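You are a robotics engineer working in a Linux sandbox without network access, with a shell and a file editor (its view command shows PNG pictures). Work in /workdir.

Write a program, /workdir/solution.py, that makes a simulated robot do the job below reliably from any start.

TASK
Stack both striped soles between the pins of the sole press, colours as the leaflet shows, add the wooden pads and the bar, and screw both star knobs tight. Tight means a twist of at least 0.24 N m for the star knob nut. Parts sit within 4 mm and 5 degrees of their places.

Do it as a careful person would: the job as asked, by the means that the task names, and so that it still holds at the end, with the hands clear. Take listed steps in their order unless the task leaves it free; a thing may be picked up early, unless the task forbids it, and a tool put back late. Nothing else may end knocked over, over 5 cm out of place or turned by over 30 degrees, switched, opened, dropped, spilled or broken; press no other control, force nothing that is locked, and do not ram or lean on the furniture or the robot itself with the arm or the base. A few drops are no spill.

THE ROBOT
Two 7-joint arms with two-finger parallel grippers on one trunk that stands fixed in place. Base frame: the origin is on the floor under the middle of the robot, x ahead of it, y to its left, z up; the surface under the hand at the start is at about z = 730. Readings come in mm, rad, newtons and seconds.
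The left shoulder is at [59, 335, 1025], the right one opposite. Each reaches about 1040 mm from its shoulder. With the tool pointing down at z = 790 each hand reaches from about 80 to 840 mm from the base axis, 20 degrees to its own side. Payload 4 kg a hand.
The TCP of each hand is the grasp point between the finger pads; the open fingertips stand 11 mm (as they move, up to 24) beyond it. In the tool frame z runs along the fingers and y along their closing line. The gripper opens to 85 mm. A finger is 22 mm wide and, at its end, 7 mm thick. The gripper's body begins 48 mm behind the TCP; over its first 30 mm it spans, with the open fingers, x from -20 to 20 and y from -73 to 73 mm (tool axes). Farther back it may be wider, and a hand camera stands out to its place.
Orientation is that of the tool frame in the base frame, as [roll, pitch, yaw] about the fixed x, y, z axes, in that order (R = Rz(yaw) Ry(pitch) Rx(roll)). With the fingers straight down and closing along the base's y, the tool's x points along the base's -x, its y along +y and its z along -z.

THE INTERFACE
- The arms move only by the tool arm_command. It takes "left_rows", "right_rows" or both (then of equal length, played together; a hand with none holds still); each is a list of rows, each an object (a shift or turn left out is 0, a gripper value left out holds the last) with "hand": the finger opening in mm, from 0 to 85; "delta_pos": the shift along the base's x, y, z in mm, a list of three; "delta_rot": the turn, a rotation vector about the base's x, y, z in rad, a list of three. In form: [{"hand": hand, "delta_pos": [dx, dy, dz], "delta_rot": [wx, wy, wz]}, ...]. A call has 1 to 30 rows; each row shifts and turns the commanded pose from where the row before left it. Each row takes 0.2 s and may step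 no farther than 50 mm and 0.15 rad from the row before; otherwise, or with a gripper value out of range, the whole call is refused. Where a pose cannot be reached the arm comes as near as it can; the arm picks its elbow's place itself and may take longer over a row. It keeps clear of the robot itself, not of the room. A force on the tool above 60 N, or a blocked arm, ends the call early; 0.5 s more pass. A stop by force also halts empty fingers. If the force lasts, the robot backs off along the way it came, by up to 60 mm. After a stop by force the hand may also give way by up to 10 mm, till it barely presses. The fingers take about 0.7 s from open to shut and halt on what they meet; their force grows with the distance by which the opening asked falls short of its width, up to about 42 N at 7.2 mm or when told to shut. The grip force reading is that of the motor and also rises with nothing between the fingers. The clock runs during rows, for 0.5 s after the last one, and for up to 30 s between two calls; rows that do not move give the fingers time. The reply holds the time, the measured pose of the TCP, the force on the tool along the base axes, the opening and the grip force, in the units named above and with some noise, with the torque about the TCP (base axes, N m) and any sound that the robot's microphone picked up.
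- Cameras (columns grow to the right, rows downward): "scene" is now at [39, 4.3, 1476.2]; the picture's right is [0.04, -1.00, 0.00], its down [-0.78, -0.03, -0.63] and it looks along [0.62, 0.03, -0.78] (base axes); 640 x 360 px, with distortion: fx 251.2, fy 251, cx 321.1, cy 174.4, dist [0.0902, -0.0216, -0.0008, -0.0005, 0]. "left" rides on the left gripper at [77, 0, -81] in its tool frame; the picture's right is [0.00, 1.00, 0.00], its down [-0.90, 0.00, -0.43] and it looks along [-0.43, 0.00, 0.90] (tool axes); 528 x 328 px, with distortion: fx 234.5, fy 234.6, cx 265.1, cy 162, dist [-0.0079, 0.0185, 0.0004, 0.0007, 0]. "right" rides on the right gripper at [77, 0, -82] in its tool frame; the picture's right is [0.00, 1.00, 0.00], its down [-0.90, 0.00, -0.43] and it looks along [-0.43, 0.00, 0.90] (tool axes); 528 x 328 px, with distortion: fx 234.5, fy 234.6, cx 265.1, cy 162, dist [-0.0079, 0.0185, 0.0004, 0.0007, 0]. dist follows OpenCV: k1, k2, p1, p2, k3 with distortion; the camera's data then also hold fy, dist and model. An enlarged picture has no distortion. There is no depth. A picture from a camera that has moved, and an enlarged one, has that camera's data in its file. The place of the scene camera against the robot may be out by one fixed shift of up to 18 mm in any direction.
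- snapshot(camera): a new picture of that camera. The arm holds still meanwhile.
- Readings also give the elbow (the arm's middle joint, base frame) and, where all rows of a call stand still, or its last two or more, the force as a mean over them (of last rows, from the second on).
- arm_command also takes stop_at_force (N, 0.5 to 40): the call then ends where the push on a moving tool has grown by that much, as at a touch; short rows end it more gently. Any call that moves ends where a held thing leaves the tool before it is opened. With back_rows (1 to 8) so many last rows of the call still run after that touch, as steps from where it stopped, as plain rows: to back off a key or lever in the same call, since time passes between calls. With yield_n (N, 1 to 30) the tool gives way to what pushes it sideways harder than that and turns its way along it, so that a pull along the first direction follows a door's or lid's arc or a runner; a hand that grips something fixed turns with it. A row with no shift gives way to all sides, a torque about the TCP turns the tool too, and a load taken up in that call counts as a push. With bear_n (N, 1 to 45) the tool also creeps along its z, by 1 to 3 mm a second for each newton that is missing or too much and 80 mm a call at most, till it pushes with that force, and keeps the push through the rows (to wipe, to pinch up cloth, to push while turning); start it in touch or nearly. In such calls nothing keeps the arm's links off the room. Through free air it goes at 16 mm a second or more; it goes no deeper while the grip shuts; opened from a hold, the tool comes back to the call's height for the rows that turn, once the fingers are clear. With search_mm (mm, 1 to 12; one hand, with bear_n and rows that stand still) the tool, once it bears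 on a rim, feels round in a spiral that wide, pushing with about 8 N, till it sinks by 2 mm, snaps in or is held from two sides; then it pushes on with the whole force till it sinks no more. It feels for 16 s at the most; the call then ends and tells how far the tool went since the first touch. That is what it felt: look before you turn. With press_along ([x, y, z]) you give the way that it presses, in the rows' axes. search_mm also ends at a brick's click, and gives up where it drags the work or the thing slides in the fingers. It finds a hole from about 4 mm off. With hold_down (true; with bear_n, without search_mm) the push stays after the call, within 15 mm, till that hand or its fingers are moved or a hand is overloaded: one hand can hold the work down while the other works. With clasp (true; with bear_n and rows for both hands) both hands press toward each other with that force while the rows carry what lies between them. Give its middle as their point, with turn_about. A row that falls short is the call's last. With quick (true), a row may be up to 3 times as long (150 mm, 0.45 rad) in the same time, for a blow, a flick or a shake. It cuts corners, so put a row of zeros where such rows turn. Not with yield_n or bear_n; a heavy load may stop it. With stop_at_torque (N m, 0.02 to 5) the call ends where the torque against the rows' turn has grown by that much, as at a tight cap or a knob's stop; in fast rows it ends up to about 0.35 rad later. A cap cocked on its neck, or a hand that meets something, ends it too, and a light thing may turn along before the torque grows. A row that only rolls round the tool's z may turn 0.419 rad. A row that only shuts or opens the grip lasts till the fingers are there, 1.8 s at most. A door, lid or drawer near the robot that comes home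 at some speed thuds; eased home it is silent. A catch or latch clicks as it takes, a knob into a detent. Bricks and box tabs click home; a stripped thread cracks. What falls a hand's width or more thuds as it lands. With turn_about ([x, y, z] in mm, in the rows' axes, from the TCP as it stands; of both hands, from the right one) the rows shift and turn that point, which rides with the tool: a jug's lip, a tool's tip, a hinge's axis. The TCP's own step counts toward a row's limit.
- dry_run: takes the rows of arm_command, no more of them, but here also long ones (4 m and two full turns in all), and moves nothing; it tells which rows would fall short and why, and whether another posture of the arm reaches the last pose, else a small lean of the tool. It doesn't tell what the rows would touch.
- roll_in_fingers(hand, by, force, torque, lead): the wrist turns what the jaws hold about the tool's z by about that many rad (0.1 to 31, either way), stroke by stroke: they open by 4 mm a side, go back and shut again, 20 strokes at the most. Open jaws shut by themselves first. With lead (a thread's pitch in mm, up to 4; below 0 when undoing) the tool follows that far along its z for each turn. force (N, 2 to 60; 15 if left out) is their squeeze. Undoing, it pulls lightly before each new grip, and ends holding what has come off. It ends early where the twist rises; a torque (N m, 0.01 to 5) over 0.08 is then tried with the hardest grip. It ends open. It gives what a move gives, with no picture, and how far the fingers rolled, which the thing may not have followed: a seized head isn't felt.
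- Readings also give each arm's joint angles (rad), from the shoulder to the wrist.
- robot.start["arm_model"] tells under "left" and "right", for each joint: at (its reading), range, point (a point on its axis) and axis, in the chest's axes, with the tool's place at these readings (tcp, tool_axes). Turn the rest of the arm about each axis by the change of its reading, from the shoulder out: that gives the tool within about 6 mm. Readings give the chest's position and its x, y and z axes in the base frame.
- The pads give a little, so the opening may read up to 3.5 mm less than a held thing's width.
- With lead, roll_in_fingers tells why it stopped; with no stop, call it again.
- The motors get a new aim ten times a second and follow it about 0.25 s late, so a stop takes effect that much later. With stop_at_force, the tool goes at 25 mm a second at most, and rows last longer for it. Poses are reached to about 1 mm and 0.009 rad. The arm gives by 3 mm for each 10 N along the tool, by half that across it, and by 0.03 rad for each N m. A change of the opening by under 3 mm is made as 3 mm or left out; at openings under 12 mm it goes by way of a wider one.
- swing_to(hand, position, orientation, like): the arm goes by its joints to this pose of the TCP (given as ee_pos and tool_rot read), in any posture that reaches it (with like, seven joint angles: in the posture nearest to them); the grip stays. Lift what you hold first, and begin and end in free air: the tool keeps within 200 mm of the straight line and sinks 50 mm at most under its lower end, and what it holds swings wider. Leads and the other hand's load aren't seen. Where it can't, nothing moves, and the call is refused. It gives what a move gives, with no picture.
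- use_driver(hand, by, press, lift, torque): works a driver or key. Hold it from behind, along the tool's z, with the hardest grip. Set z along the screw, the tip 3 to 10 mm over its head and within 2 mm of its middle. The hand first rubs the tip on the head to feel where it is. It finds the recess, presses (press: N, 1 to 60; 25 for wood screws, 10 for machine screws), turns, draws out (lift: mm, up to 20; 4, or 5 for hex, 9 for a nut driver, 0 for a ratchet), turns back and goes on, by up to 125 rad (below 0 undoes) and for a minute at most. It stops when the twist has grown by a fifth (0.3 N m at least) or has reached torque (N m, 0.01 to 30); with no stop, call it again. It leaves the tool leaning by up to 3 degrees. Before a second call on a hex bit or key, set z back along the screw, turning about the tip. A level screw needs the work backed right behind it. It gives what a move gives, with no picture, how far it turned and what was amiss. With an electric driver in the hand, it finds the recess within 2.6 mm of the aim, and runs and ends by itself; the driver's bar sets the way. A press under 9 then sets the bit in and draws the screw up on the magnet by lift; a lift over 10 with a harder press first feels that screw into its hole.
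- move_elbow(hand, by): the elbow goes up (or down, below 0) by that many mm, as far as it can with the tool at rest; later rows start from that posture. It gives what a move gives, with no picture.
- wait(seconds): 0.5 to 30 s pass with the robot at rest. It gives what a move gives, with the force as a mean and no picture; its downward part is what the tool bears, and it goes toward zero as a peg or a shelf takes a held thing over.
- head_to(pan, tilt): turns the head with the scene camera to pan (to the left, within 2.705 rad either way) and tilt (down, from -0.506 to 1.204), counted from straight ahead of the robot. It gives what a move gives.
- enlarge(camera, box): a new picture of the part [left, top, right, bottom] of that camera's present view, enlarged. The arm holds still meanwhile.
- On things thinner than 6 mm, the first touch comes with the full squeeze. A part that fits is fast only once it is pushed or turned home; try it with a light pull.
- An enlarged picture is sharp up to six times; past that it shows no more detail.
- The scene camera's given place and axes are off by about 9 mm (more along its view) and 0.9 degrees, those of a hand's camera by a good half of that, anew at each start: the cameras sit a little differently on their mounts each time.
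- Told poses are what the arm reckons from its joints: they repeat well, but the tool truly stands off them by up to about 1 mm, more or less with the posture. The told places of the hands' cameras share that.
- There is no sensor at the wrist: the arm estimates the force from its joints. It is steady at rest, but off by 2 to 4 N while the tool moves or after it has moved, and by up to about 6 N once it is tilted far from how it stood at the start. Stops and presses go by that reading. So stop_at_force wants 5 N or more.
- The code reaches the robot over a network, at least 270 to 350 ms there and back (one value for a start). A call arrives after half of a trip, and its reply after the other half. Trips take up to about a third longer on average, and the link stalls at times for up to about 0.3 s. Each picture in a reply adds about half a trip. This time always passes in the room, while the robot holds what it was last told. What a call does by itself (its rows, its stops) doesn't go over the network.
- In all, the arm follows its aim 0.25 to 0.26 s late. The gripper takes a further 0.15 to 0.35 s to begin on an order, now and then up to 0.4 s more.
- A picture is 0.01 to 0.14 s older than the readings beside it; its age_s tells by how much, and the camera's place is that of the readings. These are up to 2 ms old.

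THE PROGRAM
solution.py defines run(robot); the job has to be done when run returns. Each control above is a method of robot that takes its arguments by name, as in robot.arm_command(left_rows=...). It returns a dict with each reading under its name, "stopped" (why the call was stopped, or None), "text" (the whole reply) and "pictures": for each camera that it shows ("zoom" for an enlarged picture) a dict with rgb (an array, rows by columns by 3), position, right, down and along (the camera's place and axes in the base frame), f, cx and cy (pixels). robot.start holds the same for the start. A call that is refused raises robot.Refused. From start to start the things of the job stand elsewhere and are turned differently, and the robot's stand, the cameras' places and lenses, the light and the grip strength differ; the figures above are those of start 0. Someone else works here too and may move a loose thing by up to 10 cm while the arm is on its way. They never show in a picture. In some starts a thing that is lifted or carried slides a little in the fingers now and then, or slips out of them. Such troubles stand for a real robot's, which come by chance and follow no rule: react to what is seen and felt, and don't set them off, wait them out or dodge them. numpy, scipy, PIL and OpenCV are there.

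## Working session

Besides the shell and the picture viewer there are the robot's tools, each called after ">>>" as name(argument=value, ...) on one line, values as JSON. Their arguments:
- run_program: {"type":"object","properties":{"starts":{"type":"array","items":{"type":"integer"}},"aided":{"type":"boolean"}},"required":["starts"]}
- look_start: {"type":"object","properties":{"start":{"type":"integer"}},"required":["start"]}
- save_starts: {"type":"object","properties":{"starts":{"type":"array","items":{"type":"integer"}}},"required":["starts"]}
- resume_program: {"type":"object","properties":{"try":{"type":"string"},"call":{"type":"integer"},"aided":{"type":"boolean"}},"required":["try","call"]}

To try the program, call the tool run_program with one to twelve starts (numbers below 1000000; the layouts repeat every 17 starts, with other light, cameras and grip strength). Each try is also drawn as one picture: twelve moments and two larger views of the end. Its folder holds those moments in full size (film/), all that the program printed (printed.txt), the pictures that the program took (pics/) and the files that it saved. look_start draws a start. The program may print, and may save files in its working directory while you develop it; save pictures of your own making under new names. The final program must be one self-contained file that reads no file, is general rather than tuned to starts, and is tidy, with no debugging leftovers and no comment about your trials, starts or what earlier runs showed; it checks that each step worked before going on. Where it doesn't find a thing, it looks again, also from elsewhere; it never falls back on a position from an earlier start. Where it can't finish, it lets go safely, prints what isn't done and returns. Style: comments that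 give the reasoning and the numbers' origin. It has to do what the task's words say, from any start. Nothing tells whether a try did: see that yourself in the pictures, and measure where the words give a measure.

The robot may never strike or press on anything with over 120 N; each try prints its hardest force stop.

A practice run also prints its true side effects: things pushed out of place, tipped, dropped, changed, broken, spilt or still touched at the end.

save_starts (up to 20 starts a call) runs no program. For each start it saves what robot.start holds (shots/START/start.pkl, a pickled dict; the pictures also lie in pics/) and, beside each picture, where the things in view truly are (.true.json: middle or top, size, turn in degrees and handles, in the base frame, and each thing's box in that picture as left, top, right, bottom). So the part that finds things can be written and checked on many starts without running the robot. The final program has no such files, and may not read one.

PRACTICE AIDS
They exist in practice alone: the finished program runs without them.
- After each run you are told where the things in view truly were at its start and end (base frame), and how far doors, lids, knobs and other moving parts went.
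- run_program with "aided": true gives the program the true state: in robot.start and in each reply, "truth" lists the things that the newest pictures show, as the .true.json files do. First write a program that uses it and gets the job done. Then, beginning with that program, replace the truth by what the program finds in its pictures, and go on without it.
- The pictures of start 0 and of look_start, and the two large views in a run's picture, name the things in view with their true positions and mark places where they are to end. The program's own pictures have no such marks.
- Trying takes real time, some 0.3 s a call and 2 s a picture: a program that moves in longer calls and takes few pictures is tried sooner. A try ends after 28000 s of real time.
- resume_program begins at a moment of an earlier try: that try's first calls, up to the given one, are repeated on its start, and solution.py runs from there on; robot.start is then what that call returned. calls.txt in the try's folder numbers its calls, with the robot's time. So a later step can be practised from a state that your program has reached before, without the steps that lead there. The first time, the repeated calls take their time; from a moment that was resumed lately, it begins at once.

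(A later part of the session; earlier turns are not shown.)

View /workdir/tmp/all.png

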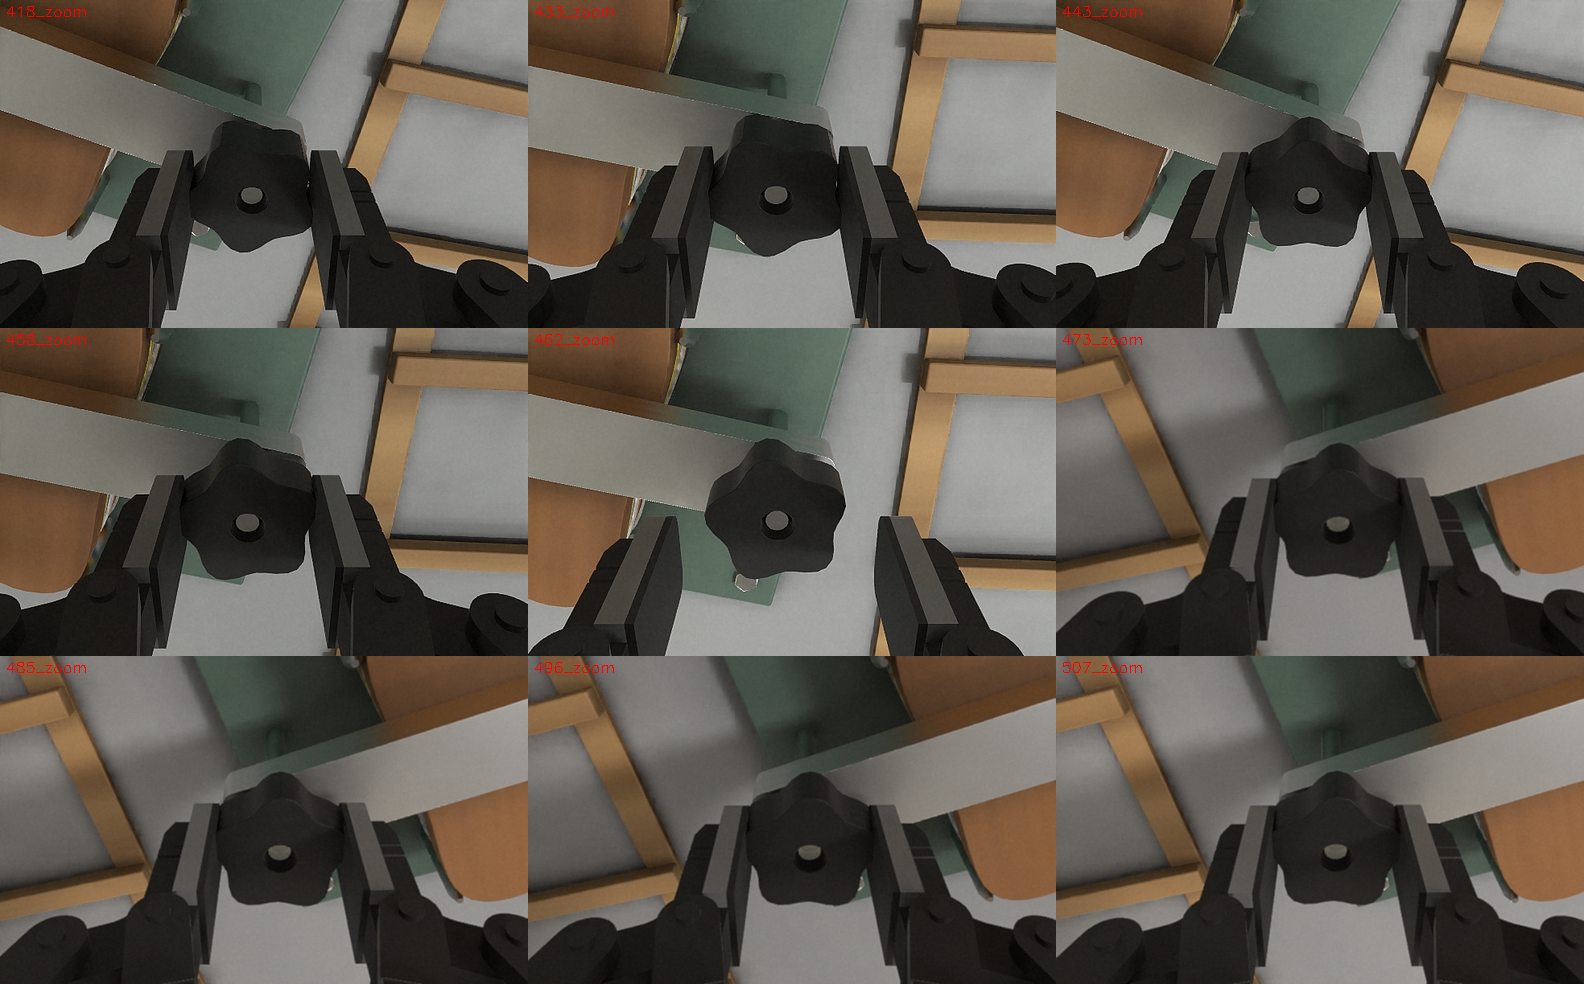

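```bash
cd /workdir && cat > tmp/kz.py <<'EOF'
import re,sys,glob
for r in sys.argv[1:]:
    print('##',r); n=0
    for l in open('runs/'+r+'/printed.txt'):
        m=re.match(r'\s+\[(\d+) t\d+\] (hand|knob) knob.*?sup ([\d.]+) n\d+ \[(.*?)\].*?err \[(.*?)\] true yaw (\S+) tilt (\S+)',l)
        if l.startswith('==') and 'knob' in l: print(l.strip())
        if m:
            z=float(m[4].split()[2]); e=float(m[5].split()[2]); tz=z-10.5-e
            if tz<825: print('   ',m[1],m[2],'sup',m[3],'true mid z %.0f'%tz,'err',m[5],'yaw',m[6],'tilt',m[7]); n+=1
        if n>7: break
EOF
python tmp/kz.py 024_start4 024_start16 024_start9 024_start0 022_start12 018_start5 018_start14; grep -n "ROLL\|knob" runs/016_start1/printed.txt | cut -c1-220 | tail -20;  grep -n "ROLL\|EXTRA\|knob" runs/017_start1/printed.txt | cut -c1-220 | tail -30
```

```text
## 024_start4
== left knob at call 350 t 686
    365 hand sup 0.98 true mid z 818 err  0.6 -2.1  0.9 yaw 143.0 tilt 0
    372 knob sup 0.95 true mid z 811 err -0.3 -2.8  2.  yaw -102.0 tilt 0
== right knob at call 372 t 892
    388 hand sup 0.98 true mid z 817 err  0.5 -1.3  1.3 yaw 0.0 tilt 0
    395 knob sup 0.96 true mid z 810 err  0.8 -0.4  2.5 yaw -151.0 tilt 0
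    1105 knob sup 0.91 true mid z 809 err  0.8 -0.5  2.1 yaw 105.0 tilt 0
    1183 knob sup 0.95 true mid z 811 err  0.4 -1.9  1.5 yaw -97.0 tilt 0
    1259 knob sup 0.93 true mid z 809 err  0.7 -0.6  2.  yaw 105.0 tilt 0
    1593 knob sup 0.88 true mid z 811 err  0.6 -2.   1.5 yaw -118.0 tilt 0
## 024_start16
== left knob at call 322 t 619
    339 hand sup 0.99 true mid z 818 err  0.6 -0.5  1.2 yaw -72.0 tilt 0
    346 knob sup 0.96 true mid z 811 err -0.2 -1.2  1.8 yaw 48.0 tilt 0
== right knob at call 346 t 833
    362 hand sup 0.94 true mid z 817 err 0.7 0.6 2.9 yaw -1.0 tilt 0
    369 knob sup 0.88 true mid z 810 err  0.4 -0.4  2.3 yaw 115.0 tilt 0
    613 knob sup 0.91 true mid z 809 err  0.7 -0.1  2.2 yaw 122.0 tilt 0
    806 knob sup 0.88 true mid z 811 err  0.4 -0.6  1.3 yaw 24.0 tilt 0
    905 knob sup 0.91 true mid z 809 err  0.6 -0.   2.4 yaw 123.0 tilt 0
    1006 knob sup 0.89 true mid z 811 err  0.5 -0.9  1.5 yaw 21.0 tilt 0
## 024_start9
== left knob at call 311 t 595
    328 hand sup 0.99 true mid z 818 err  1.1 -0.6  1.1 yaw 143.0 tilt 0
    335 knob sup 0.97 true mid z 811 err  0.5 -1.2  1.6 yaw -100.0 tilt 0
== right knob at call 335 t 805
    351 hand sup 0.98 true mid z 817 err  1.9 -0.4  2.6 yaw 0.0 tilt 0
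    358 knob sup 0.96 true mid z 810 err  1.5 -1.2  3.  yaw 120.0 tilt 0
    411 knob sup 0.93 true mid z 810 err  1.9 -0.2  2.8 yaw 22.0 tilt 0
## 024_start0
== left knob at call 319 t 603
    334 hand sup 0.94 true mid z 818 err  0.8 -0.4  1.3 yaw 144.0 tilt 0
    341 knob sup 0.96 true mid z 811 err -0.2 -0.4  1.7 yaw -94.0 tilt 0
== right knob at call 341 t 811
    358 hand sup 0.99 true mid z 817 err  0.8 -0.5  2.7 yaw 143.0 tilt 0
    365 knob sup 0.94 true mid z 810 err  0.3 -0.6  3.2 yaw -101.0 tilt 0
    444 knob sup 0.89 true mid z 810 err 0.7 0.3 2.6 yaw 164.0 tilt 0
    616 knob sup 0.90 true mid z 811 err 1.1 0.  1.7 yaw 177.0 tilt 0
    669 knob sup 0.90 true mid z 810 err 0.9 0.5 2.8 yaw 164.0 tilt 0
    768 knob sup 0.97 true mid z 811 err  1.1 -0.1  1.2 yaw 179.0 tilt 0
## 022_start12
== left knob at call 301 t 611
    319 hand sup 0.99 true mid z 818 err -0.2 -1.5  1.6 yaw -142.0 tilt 0
    326 knob sup 0.97 true mid z 811 err -1.  -1.1  1.7 yaw -18.0 tilt 0
== right knob at call 326 t 831
    342 hand sup 0.95 true mid z 817 err 1.4 0.3 2.7 yaw -1.0 tilt 0
    349 knob sup 0.95 true mid z 810 err  1.1 -0.9  2.7 yaw 116.0 tilt 0
## 018_start5
== left knob at call 408 t 823
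    425 hand sup 1.00 true mid z 818 err  1.8 -0.4  1.9 yaw -73.0 tilt 0
    432 knob sup 0.94 true mid z 811 err  0.7 -1.3  2.2 yaw 47.0 tilt 0
== right knob at call 432 t 1036
    448 hand sup 0.96 true mid z 817 err 0.4 1.4 3.4 yaw 143.0 tilt 0
    455 knob sup 0.94 true mid z 810 err 0.7 0.1 3.3 yaw -102.0 tilt 0
    476 knob sup 0.87 true mid z 810 err -0.3  1.5  2.9 yaw 166.0 tilt 0
    516 knob sup 0.97 true mid z 811 err  1.4 -0.9  1.7 yaw -10.0 tilt 0
    555 knob sup 0.93 true mid z 811 err  1.1 -1.1  1.6 yaw -22.0 tilt 0
    576 knob sup 0.91 true mid z 811 err  1.6 -0.5  1.5 yaw -26.0 tilt 0
## 018_start14
== left knob at call 336 t 663
    351 hand sup 0.94 true mid z 818 err  1.6 -0.7  0.7 yaw -72.0 tilt 0
    358 knob sup 1.00 true mid z 811 err  0.1 -0.8  1.3 yaw 41.0 tilt 0
== right knob at call 358 t 872
    375 hand sup 0.97 true mid z 817 err 0.7 0.4 3.  yaw -142.0 tilt 0
    382 knob sup 0.92 true mid z 810 err  0.4 -0.7  2.9 yaw -18.0 tilt 0
1:GRIP knob left hold [ 0.   0.  11.4] [-0.0, 0.0, -36.0] roll [0. 0. 0.] cpu 0.0 [-0.435, 0.187, 0.072, 1.841, -0.019, 1.108, 0.112]
3:  [37 t106] look knob sup 1.00 n3 [ 474.9 -177.9  751.3] [-0.0, -0.0, 10.12] err [-0.1  0.1  0.8] true yaw 154.0 tilt 0  | seat [-174.4 -224.4  -69.9]
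5:  [39 t109] look knob sup 0.98 n3 [ 474.9 -178.3  751.3] [0.0, -0.0, 9.97] err [-0.1 -0.3  0.8] true yaw 154.0 tilt 0  | seat [-174.5 -224.8  -69.9]
6:  [45 t123] hand knob sup 0.92 n2 [651.3  44.6 858.4] [-0.19, -0.06, -0.38] err [ 0.3 -0.4  0.9] true yaw 144.0 tilt 0 | hold [-0.7  0.7 10.7] [0.11, 0.12, -35.83] gap 35.3 | seat [ 1.1 -1.3 37.2]
7:  [47 t126] hand knob sup 0.93 n2 [650.4  46.4 844. ] [-0.25, 0.22, -0.36] err [ 0.4 -0.6  1.5] true yaw 144.0 tilt 0 | hold [-0.8  0.6 10.8] [0.24, -0.13, -35.86] gap 35.3 | seat [ 0.2  0.5 22.8]
8:  [50 t131] hand knob sup 0.94 n2 [650.5  44.9 830.2] [0.12, -0.37, -0.05] err [ 0.6 -1.1  1.7] true yaw 144.0 tilt 0 | hold [-0.7  0.7 10.8] [0.14, 0.16, -35.84] gap 35.3 | seat [ 0.3 -1.   9. ]
10:   TRUTH set [('press bar', [781.0, -55.0, 737.0], -98.0, 0), ('star knob', [537.0, -70.0, 740.0], 99.0, 0), ('star knob', [650.0, 46.0, 818.0], 144.0, 0)]
11:   ROLL {'hand': 'left', 'by': 9.4, 'lead': 1.25, 'torque': 0.4} {'stopped': None, 't': 179.8, 'fingers rolled': 9.407, 'strokes': 5} [649.7, 45.7, 839.7] 0.089
13:   TRUTH 0 [('press bar', [781.0, -55.0, 737.0], -98.0, 0), ('star knob', [537.0, -70.0, 740.0], 99.0, 0), ('star knob', [650.0, 46.0, 816.0], -34.0, 0)]
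15:   ROLL {'hand': 'left', 'by': 9.4, 'lead': 1.25, 'torque': 0.4} {'stopped': None, 't': 229.6, 'fingers rolled': 9.407, 'strokes': 5} [649.2, 46.1, 838.6] 0.091
17:   TRUTH 1 [('press bar', [781.0, -55.0, 737.0], -98.0, 0), ('star knob', [537.0, -70.0, 740.0], 99.0, 0), ('star knob', [650.0, 46.0, 814.0], 148.0, 0)]
19:   ROLL {'hand': 'left', 'by': 9.4, 'lead': 1.25, 'torque': 0.4} {'stopped': None, 't': 278.9, 'fingers rolled': 9.407, 'strokes': 5} [649.3, 45.5, 837.0] 0.077
21:   TRUTH 2 [('press bar', [781.0, -55.0, 737.0], -98.0, 0), ('star knob', [537.0, -70.0, 740.0], 99.0, 0), ('star knob', [650.0, 46.0, 812.0], -31.0, 0)]
23:   ROLL {'hand': 'left', 'by': 9.4, 'lead': 1.25, 'torque': 0.4} {'stopped': None, 't': 328.4, 'fingers rolled': 9.407, 'strokes': 5} [650.4, 45.0, 836.4] 0.052
25:   TRUTH 3 [('press bar', [781.0, -55.0, 737.0], -98.0, 0), ('star knob', [537.0, -70.0, 740.0], 99.0, 0), ('star knob', [650.0, 46.0, 811.0], 152.0, 0)]
28:   ROLL {'hand': 'left', 'by': 9.4, 'lead': 1.25, 'torque': 0.4} {'stopped': 'the twist at the wrist rose to the torque asked for', 't': 341.8, 'fingers rolled': 0.035, 'strokes': 2} [650.3, 44.4, 836.6] 0.241
30:   TRUTH 4 [('press bar', [781.0, -55.0, 737.0], -98.0, 0), ('star knob', [537.0, -70.0, 740.0], 99.0, 0), ('star knob', [650.0, 46.0, 811.0], 147.0, 0)]
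49:Not done: left black layer, right black layer, left orange layer, right orange layer, left white layer, right white layer, left blue layer, right blue layer, left yellow layer, right yellow layer, left pad, right pad,
5:  [369 t778] look knob sup 0.98 n3 [ 475.3 -178.2  751.3] [-0.0, -0.0, 10.48] err [ 0.3 -0.2  0.8] true yaw 154.0 tilt 0  | seat [-174.1 -224.7  -69.9]
7:  [371 t781] look knob sup 0.98 n3 [ 474.8 -178.2  751.3] [0.0, -0.0, 9.97] err [-0.2 -0.2  0.8] true yaw 154.0 tilt 0  | seat [-174.6 -224.8  -69.9]
8:  [377 t795] hand knob sup 0.90 n2 [651.3  44.3 859. ] [-0.09, -1.66, -0.76] err [ 0.6 -0.7  1.5] true yaw 143.0 tilt 1 | hold [-0.4  0.8  9.7] [-0.5, 1.4, -35.69] gap 35.3 | seat [ 1.1 -1.6 37.8]
9:  [379 t798] hand knob sup 0.91 n2 [649.3  45.7 844.5] [0.27, 0.47, -0.43] err [ 0.2 -1.3  1. ] true yaw 144.0 tilt 1 | hold [-0.6  0.9  9.8] [-0.56, 0.63, -35.52] gap 35.3 | seat [-0.9 -0.2 23.3]
10:  [381 t800] hand knob sup 0.94 n2 [650.8  46.3 844.2] [0.19, 0.04, 0.15] err [ 0.8 -0.7  1.7] true yaw 144.0 tilt 0 | hold [-0.6  0.9  9.8] [-0.45, 0.57, -35.62] gap 35.3 | seat [ 0.6  0.4 23. ]
11:  [384 t805] hand knob sup 0.95 n2 [650.8  45.3 829.9] [0.12, -0.31, -0.44] err [ 0.8 -0.7  1.4] true yaw 144.0 tilt 0 | hold [-0.8  1.1  9.9] [-0.72, 0.56, -35.6] gap 35.3 | seat [ 0.5 -0.6  8.7]
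12:   EXTRA call 385 {'taken': ''}
13:   TRUTH set [('press bar', [650.0, -70.0, 792.0], -90.0, 0), ('star knob', [537.0, -70.0, 740.0], 99.0, 0), ('star knob', [650.0, 46.0, 818.0], 144.0, 0)]
14:   ROLL {'hand': 'left', 'by': 31, 'lead': 1.25, 'torque': 0.4} {'stopped': None, 't': 871.6, 'fingers rolled': 15.359, 'strokes': 6} [649.6, 45.9, 837.3] 2.74
15:   EXTRA call 387 {'taken': ''}
16:   TRUTH 0 [('press bar', [650.0, -70.0, 792.0], -90.0, 0), ('star knob', [537.0, -70.0, 740.0], 99.0, 0), ('star knob', [650.0, 46.0, 815.0], -16.0, 0)]
18:   ROLL {'hand': 'left', 'by': 31, 'lead': 1.25, 'torque': 0.4} {'stopped': None, 't': 935.2, 'fingers rolled': 12.566, 'strokes': 5} [649.6, 45.9, 835.6] 2.735
19:   EXTRA call 389 {'taken': ''}
20:   TRUTH 1 [('press bar', [650.0, -70.0, 792.0], -90.0, 0), ('star knob', [537.0, -70.0, 740.0], 99.0, 0), ('star knob', [650.0, 46.0, 813.0], -17.0, 0)]
22:   ROLL {'hand': 'left', 'by': 6.3, 'lead': 1.25, 'torque': 0.4} {'stopped': None, 't': 969.7, 'fingers rolled': 6.283, 'strokes': 3} [650.0, 45.9, 834.6] 2.723
23:   EXTRA call 391 {'taken': ''}
24:   TRUTH 2 [('press bar', [650.0, -70.0, 792.0], -90.0, 0), ('star knob', [537.0, -70.0, 740.0], 99.0, 0), ('star knob', [650.0, 46.0, 811.0], -16.0, 0)]
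26:   ROLL {'hand': 'left', 'by': 6.3, 'lead': 1.25, 'torque': 0.4} {'stopped': None, 't': 1003.5, 'fingers rolled': 6.283, 'strokes': 3} [650.2, 45.5, 834.0] 2.721
27:   EXTRA call 393 {'taken': ''}
28:   TRUTH 3 [('press bar', [650.0, -70.0, 792.0], -90.0, 0), ('star knob', [537.0, -70.0, 740.0], 99.0, 0), ('star knob', [650.0, 46.0, 810.0], -16.0, 0)]
30:   ROLL {'hand': 'left', 'by': 6.3, 'lead': 1.25, 'torque': 0.4} {'stopped': None, 't': 1038.4, 'fingers rolled': 6.283, 'strokes': 3} [650.2, 46.7, 833.5] 2.723
31:   EXTRA call 395 {'taken': ''}
32:   TRUTH 4 [('press bar', [650.0, -70.0, 796.0], -90.0, 3), ('star knob', [537.0, -70.0, 740.0], 99.0, 0), ('star knob', [650.0, 46.0, 809.0], -16.0, 0)]
34:   ROLL {'hand': 'left', 'by': 6.3, 'lead': 1.25, 'torque': 0.4} {'stopped': None, 't': 1093.7, 'fingers rolled': 6.301, 'strokes': 6} [649.4, 45.8, 832.3] 2.274
35:   EXTRA call 397 {'taken': ''}
36:   TRUTH 5 [('press bar', [649.0, -70.0, 800.0], -90.0, 6), ('star knob', [537.0, -70.0, 740.0], 99.0, 0), ('star knob', [650.0, 46.0, 807.0], -67.0, 0)]
39:   ROLL {'hand': 'left', 'by': 6.3, 'lead': 1.25, 'torque': 0.4} {'stopped': 'the twist at the wrist rose to the torque asked for', 't': 1117.8, 'fingers rolled': 0.192, 'strokes': 2} [649.7, 45.9, 832.8] -0.298
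40:   EXTRA call 399 {'taken': ''}
41:   TRUTH 6 [('press bar', [649.0, -70.0, 800.0], -90.0, 6), ('star knob', [537.0, -70.0, 740.0], 99.0, 0), ('star knob', [650.0, 46.0, 807.0], -73.0, 0)]
43:Not done: knob, knob
```

```bash
cd /workdir && sed -n 28,48p runs/016_start1/printed.txt | cut -c1-420; for r in 012_start0 013_start0 014_start0; do echo "## $r"; grep -E "ROLL|TRUTH|TWIST|knob|torque|step" runs/$r/printed.txt | grep -v "^GRIP\|look knob" | cut -c1-330 | tail -22; done
```

```text
   ROLL {'hand': 'left', 'by': 9.4, 'lead': 1.25, 'torque': 0.4} {'stopped': 'the twist at the wrist rose to the torque asked for', 't': 341.8, 'fingers rolled': 0.035, 'strokes': 2} [650.3, 44.4, 836.6] 0.241
   EXTRA call 61 {'taken': ''}
   TRUTH 4 [('press bar', [781.0, -55.0, 737.0], -98.0, 0), ('star knob', [537.0, -70.0, 740.0], 99.0, 0), ('star knob', [650.0, 46.0, 811.0], 147.0, 0)]
   force [0.5, -0.4, -0.4] [0.1, 0.01, -0.14]
241]
left_elbow: [385.9, 180.0, 1244.0]
right_ee_pos: [379.6, -498.9, 990.6]
right_tool_rot: [-3.14, 0.002, -0.401]
right_force: [-0.2, -1.6, -0.3]
right_mean force: [-0.25, -1.68, -0.4]
right_ft_torque: [0.32, 0.17, 0.08]
right_finger_gap: 85.3
right_finger_force: 0.0
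right_joint angles: [-1.152, 0.29, -0.836, 1.813, 0.232, 1.143, -0.162]
right_elbow: [99.9, -439.0, 1429.0]
chest position: [-0.1, 0.1, 1025.1]
chest axes: [[1.0, 0.0, 0.0], [0.0, 1.0, 0.0], [0.0, 0.0, 1.0]]
head pan, tilt: [0.0, 0.899]
fingers rolled: 0.035
strokes: 2
stopped: the twist at the wrist rose to the torque asked for
## 012_start0
== knob at call 355 t 682
## 013_start0
left_ft_torque: [-0.22, 0.11, -0.27]
right_ft_torque: [0.05, 0.0, 0.24]
right_joint angles: [-0.663, 0.038, -0.23 {'left_ee_pos': [650.0, 146.1, 838.8], 'left_tool_rot': [3.14, -0.003, -0.419], 'left_force': [0.0, 0.9, 0.3], 'left_mean force': [-0.08, 0.86, 0.26], 'left_ft_torque': [-0.22, 0.11, -0.27], 'left_finger_gap': 51.1, 'left_finger_force': 0.1}
   rolled knob bottom over plate 64.6 [650.0, 146.1, 838.8] [0.0, 0.9, 0.3] [-0.22, 0.11, -0.27] 51.1 0.106
{'stopped': 'the twist at the wrist rose to the torque asked for', 't': 923.5, 'head pan, tilt': [0.002, 0.899], 'stops so far': '1, the hardest at 67 N', 'fingers rolled': 9.425, 'strokes': 6}
[{'name': 'star knob nut', 'centre': [532.0, 108.0, 740.0], 'size': [35.0, 35.0, 21.0], 'yaw': 135.0, 'tilt': 0, 'foot_top_z': [730.0, 751.0]}, {'name': 'star knob nut', 'centre': [650.0, 146.0, 811.0], 'size': [35.0, 35.0, 21.0], 'yaw': -36.0, 'tilt': 0, 'foot_top_z': [800.0, 821.0]}]
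   STOP call 382 roll_in_fingers the twist at the wrist rose to the torque asked for
   ROLL {'hand': 'left', 'by': 31, 'lead': 1.25, 'torque': 0.35} t: 936.5
left_ft_torque: [-0.15, 0.05, -0.21]
right_ft_torque: [0.06, 0.02, 0.25]
right_joint angles: [-0.663, 0.038, -0 {'left_ee_pos': [650.0, 146.1, 839.0], 'left_tool_rot': [3.14, -0.003, -0.413], 'left_force': [-0.7, -0.1, 0.6], 'left_mean force': [-0.68, -0.09, 0.54], 'left_ft_torque': [-0.15, 0.05, -0.21], 'left_finger_gap': 51.1, 'left_finger_force': 0.0}
   rolled knob bottom over plate 64.8 [650.0, 146.1, 839.0] [-0.7, -0.1, 0.6] [-0.15, 0.05, -0.21] 51.1 0.103
{'stopped': 'the twist at the wrist rose to the torque asked for', 't': 936.5, 'head pan, tilt': [0.002, 0.899], 'stops so far': '1, the hardest at 67 N', 'fingers rolled': 0.0, 'strokes': 2}
[{'name': 'star knob nut', 'centre': [532.0, 108.0, 740.0], 'size': [35.0, 35.0, 21.0], 'yaw': 135.0, 'tilt': 0, 'foot_top_z': [730.0, 751.0]}, {'name': 'star knob nut', 'centre': [650.0, 146.0, 811.0], 'size': [35.0, 35.0, 21.0], 'yaw': -36.0, 'tilt': 0, 'foot_top_z': [800.0, 821.0]}]
   STOP call 384 roll_in_fingers the twist at the wrist rose to the torque asked for
   ROLL {'hand': 'left', 'by': 31, 'lead': 1.25, 'torque': 0.35} t: 950.1
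left_ft_torque: [-0.08, -0.02, -0.16]
right_ft_torque: [0.06, 0.01, 0.24]
right_joint angles: [-0.663, 0.038,  {'left_ee_pos': [650.0, 146.1, 839.1], 'left_tool_rot': [3.138, -0.004, -0.41], 'left_force': [-0.6, 0.8, 0.2], 'left_mean force': [-0.66, 0.77, 0.25], 'left_ft_torque': [-0.08, -0.02, -0.16], 'left_finger_gap': 51.1, 'left_finger_force': 0.1}
   rolled knob bottom over plate 64.9 [650.0, 146.1, 839.1] [-0.6, 0.8, 0.2] [-0.08, -0.02, -0.16] 51.1 0.099
{'stopped': 'the twist at the wrist rose to the torque asked for', 't': 950.1, 'head pan, tilt': [0.002, 0.899], 'stops so far': '1, the hardest at 67 N', 'fingers rolled': 0.0, 'strokes': 2}
[{'name': 'star knob nut', 'centre': [532.0, 108.0, 740.0], 'size': [35.0, 35.0, 21.0], 'yaw': 135.0, 'tilt': 0, 'foot_top_z': [730.0, 751.0]}, {'name': 'star knob nut', 'centre': [650.0, 146.0, 811.0], 'size': [35.0, 35.0, 21.0], 'yaw': -36.0, 'tilt': 0, 'foot_top_z': [800.0, 821.0]}]
## 014_start0
   turn knob bottom over plate 58.3 [649.3, 147.4, 830.7] [0.3, 0.2, -0.2] [-0.12, 0.14, 0.31] 35.1 0.761
   turn knob bottom over plate 58.3 [649.4, 147.4, 830.7] [0.0, -0.1, 0.3] [-0.16, 0.13, 0.25] 35.1 0.787
   open knob bottom over plate 58.4 [649.4, 147.4, 830.8] [0.5, 0.1, 0.1] [-0.16, 0.33, -0.15] 49.9 0.794
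== knob at call 89 t 370
  [100 t394] hand knob sup 0.98 n2 [647.5 -85.4 857.9] [0.1, 0.0, -0.73] err [ 0.5 -0.4  2.4] true yaw 144.0 tilt 1 | hold [-0.3  0.1 10.4] [0.27, 0.16, 0.1] gap 35.1 | seat [-1.5  0.6 35.9]
  [102 t396] hand knob sup 0.99 n2 [649.3 -86.4 845.7] [0.08, 0.01, -0.19] err [ 0.3 -0.4  2.2] true yaw 144.0 tilt 1 | hold [-0.3  0.1 10.5] [0.29, 0.14, 0.05] gap 35.1 | seat [ 0.3 -0.3 23.7]
   search knob bottom over plate 65.8 [650.6, -86.5, 840.4] [-0.5, 1.2, 1.3] [-0.07, -0.14, 0.31] 34.7 -0.728
  [105 t403] hand knob sup 0.98 n2 [650.5 -86.8 829.9] [-0.25, -0.63, -1.36] err [ 0.6 -0.9  2.4] true yaw 143.0 tilt 0 | hold [-0.5 -0.  10.5] [0.6, 0.36, 1.09] gap 34.7 | seat [ 1.5 -0.8  7.9]
   ROLL {'hand': 'right', 'lead': 1.25, 'by': 31, 'torque': 0.3} {'stopped': None, 't': 468.1, 'fingers rolled': 15.184, 'strokes': 6} [650.4, -85.7, 838.5] -2.8
   ROLL {'hand': 'right', 'lead': 1.25, 'by': 31, 'torque': 0.3} {'stopped': None, 't': 530.1, 'fingers rolled': 12.566, 'strokes': 5} [650.7, -86.3, 837.1] -2.773
   STOP call 110 roll_in_fingers the twist at the wrist rose to the torque asked for
   ROLL {'hand': 'right', 'lead': 1.25, 'by': 31, 'torque': 0.3} {'stopped': 'the twist at the wrist rose to the torque asked for', 't': 596.0, 'fingers rolled': 9.652, 'strokes': 6} [651.0, -86.4, 836.8] -0.232
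   STOP call 113 roll_in_fingers the twist at the wrist rose to the torque asked for
   ROLL {'hand': 'right', 'lead': 1.25, 'by': 3, 'torque': 0.4} {'stopped': 'the twist at the wrist rose to the torque asked for', 't': 610.6, 'fingers rolled': 0.035, 'strokes': 2} [648.5, -85.8, 832.6] -0.494
   STOP call 115 roll_in_fingers the twist at the wrist rose to the torque asked for
   ROLL {'hand': 'right', 'lead': 1.25, 'by': 3, 'torque': 0.5} {'stopped': 'the twist at the wrist rose to the torque asked for', 't': 624.0, 'fingers rolled': 0.035, 'strokes': 2} [649.3, -85.4, 832.7] -0.747
   STOP call 117 roll_in_fingers the twist at the wrist rose to the torque asked for
   ROLL {'hand': 'right', 'lead': 1.25, 'by': 3, 'torque': 0.6} {'stopped': 'the twist at the wrist rose to the torque asked for', 't': 637.4, 'fingers rolled': 0.017, 'strokes': 2} [649.4, -85.4, 832.8] -0.778
   STOP call 119 roll_in_fingers the twist at the wrist rose to the torque asked for
   ROLL {'hand': 'right', 'lead': 1.25, 'by': 3, 'torque': 0.8} {'stopped': 'the twist at the wrist rose to the torque asked for', 't': 684.1, 'fingers rolled': 2.793, 'strokes': 6} [650.5, -85.9, 833.2] -0.806
   ROLL {'hand': 'right', 'lead': 1.25, 'by': 3, 'torque': 1.0} {'stopped': None, 't': 704.2, 'fingers rolled': 3.002, 'strokes': 3} [650.8, -86.0, 833.1] -1.604
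   ROLL {'hand': 'right', 'lead': 1.25, 'by': 3, 'torque': 1.3} {'stopped': None, 't': 725.9, 'fingers rolled': 3.002, 'strokes': 2} [650.7, -85.6, 833.0] -2.417
```

```bash
cd /workdir; ls; ls dev; wc -l dev/*.py
```

```text
dev
pics
runs
shots
solution.py
start0
tmp
a_things.py
b_vision.py
base0.py
build.sh
c_arm.py
d_job.py
e_debug.py
f_extra.py
fit0.py
fit1.py
fk.py
mont.py
mv.py
off.py
sum.sh
t_fingers.py
t_gap.py
t_gap2.py
t_grip.py
t_scene.py
  221 dev/a_things.py
  263 dev/b_vision.py
   36 dev/base0.py
  281 dev/c_arm.py
  538 dev/d_job.py
  126 dev/e_debug.py
   19 dev/f_extra.py
   51 dev/fit0.py
   48 dev/fit1.py
   15 dev/fk.py
   10 dev/mont.py
   23 dev/mv.py
   19 dev/off.py
   24 dev/t_fingers.py
   14 dev/t_gap.py
   17 dev/t_gap2.py
   16 dev/t_grip.py
   18 dev/t_scene.py
 1739 total
```

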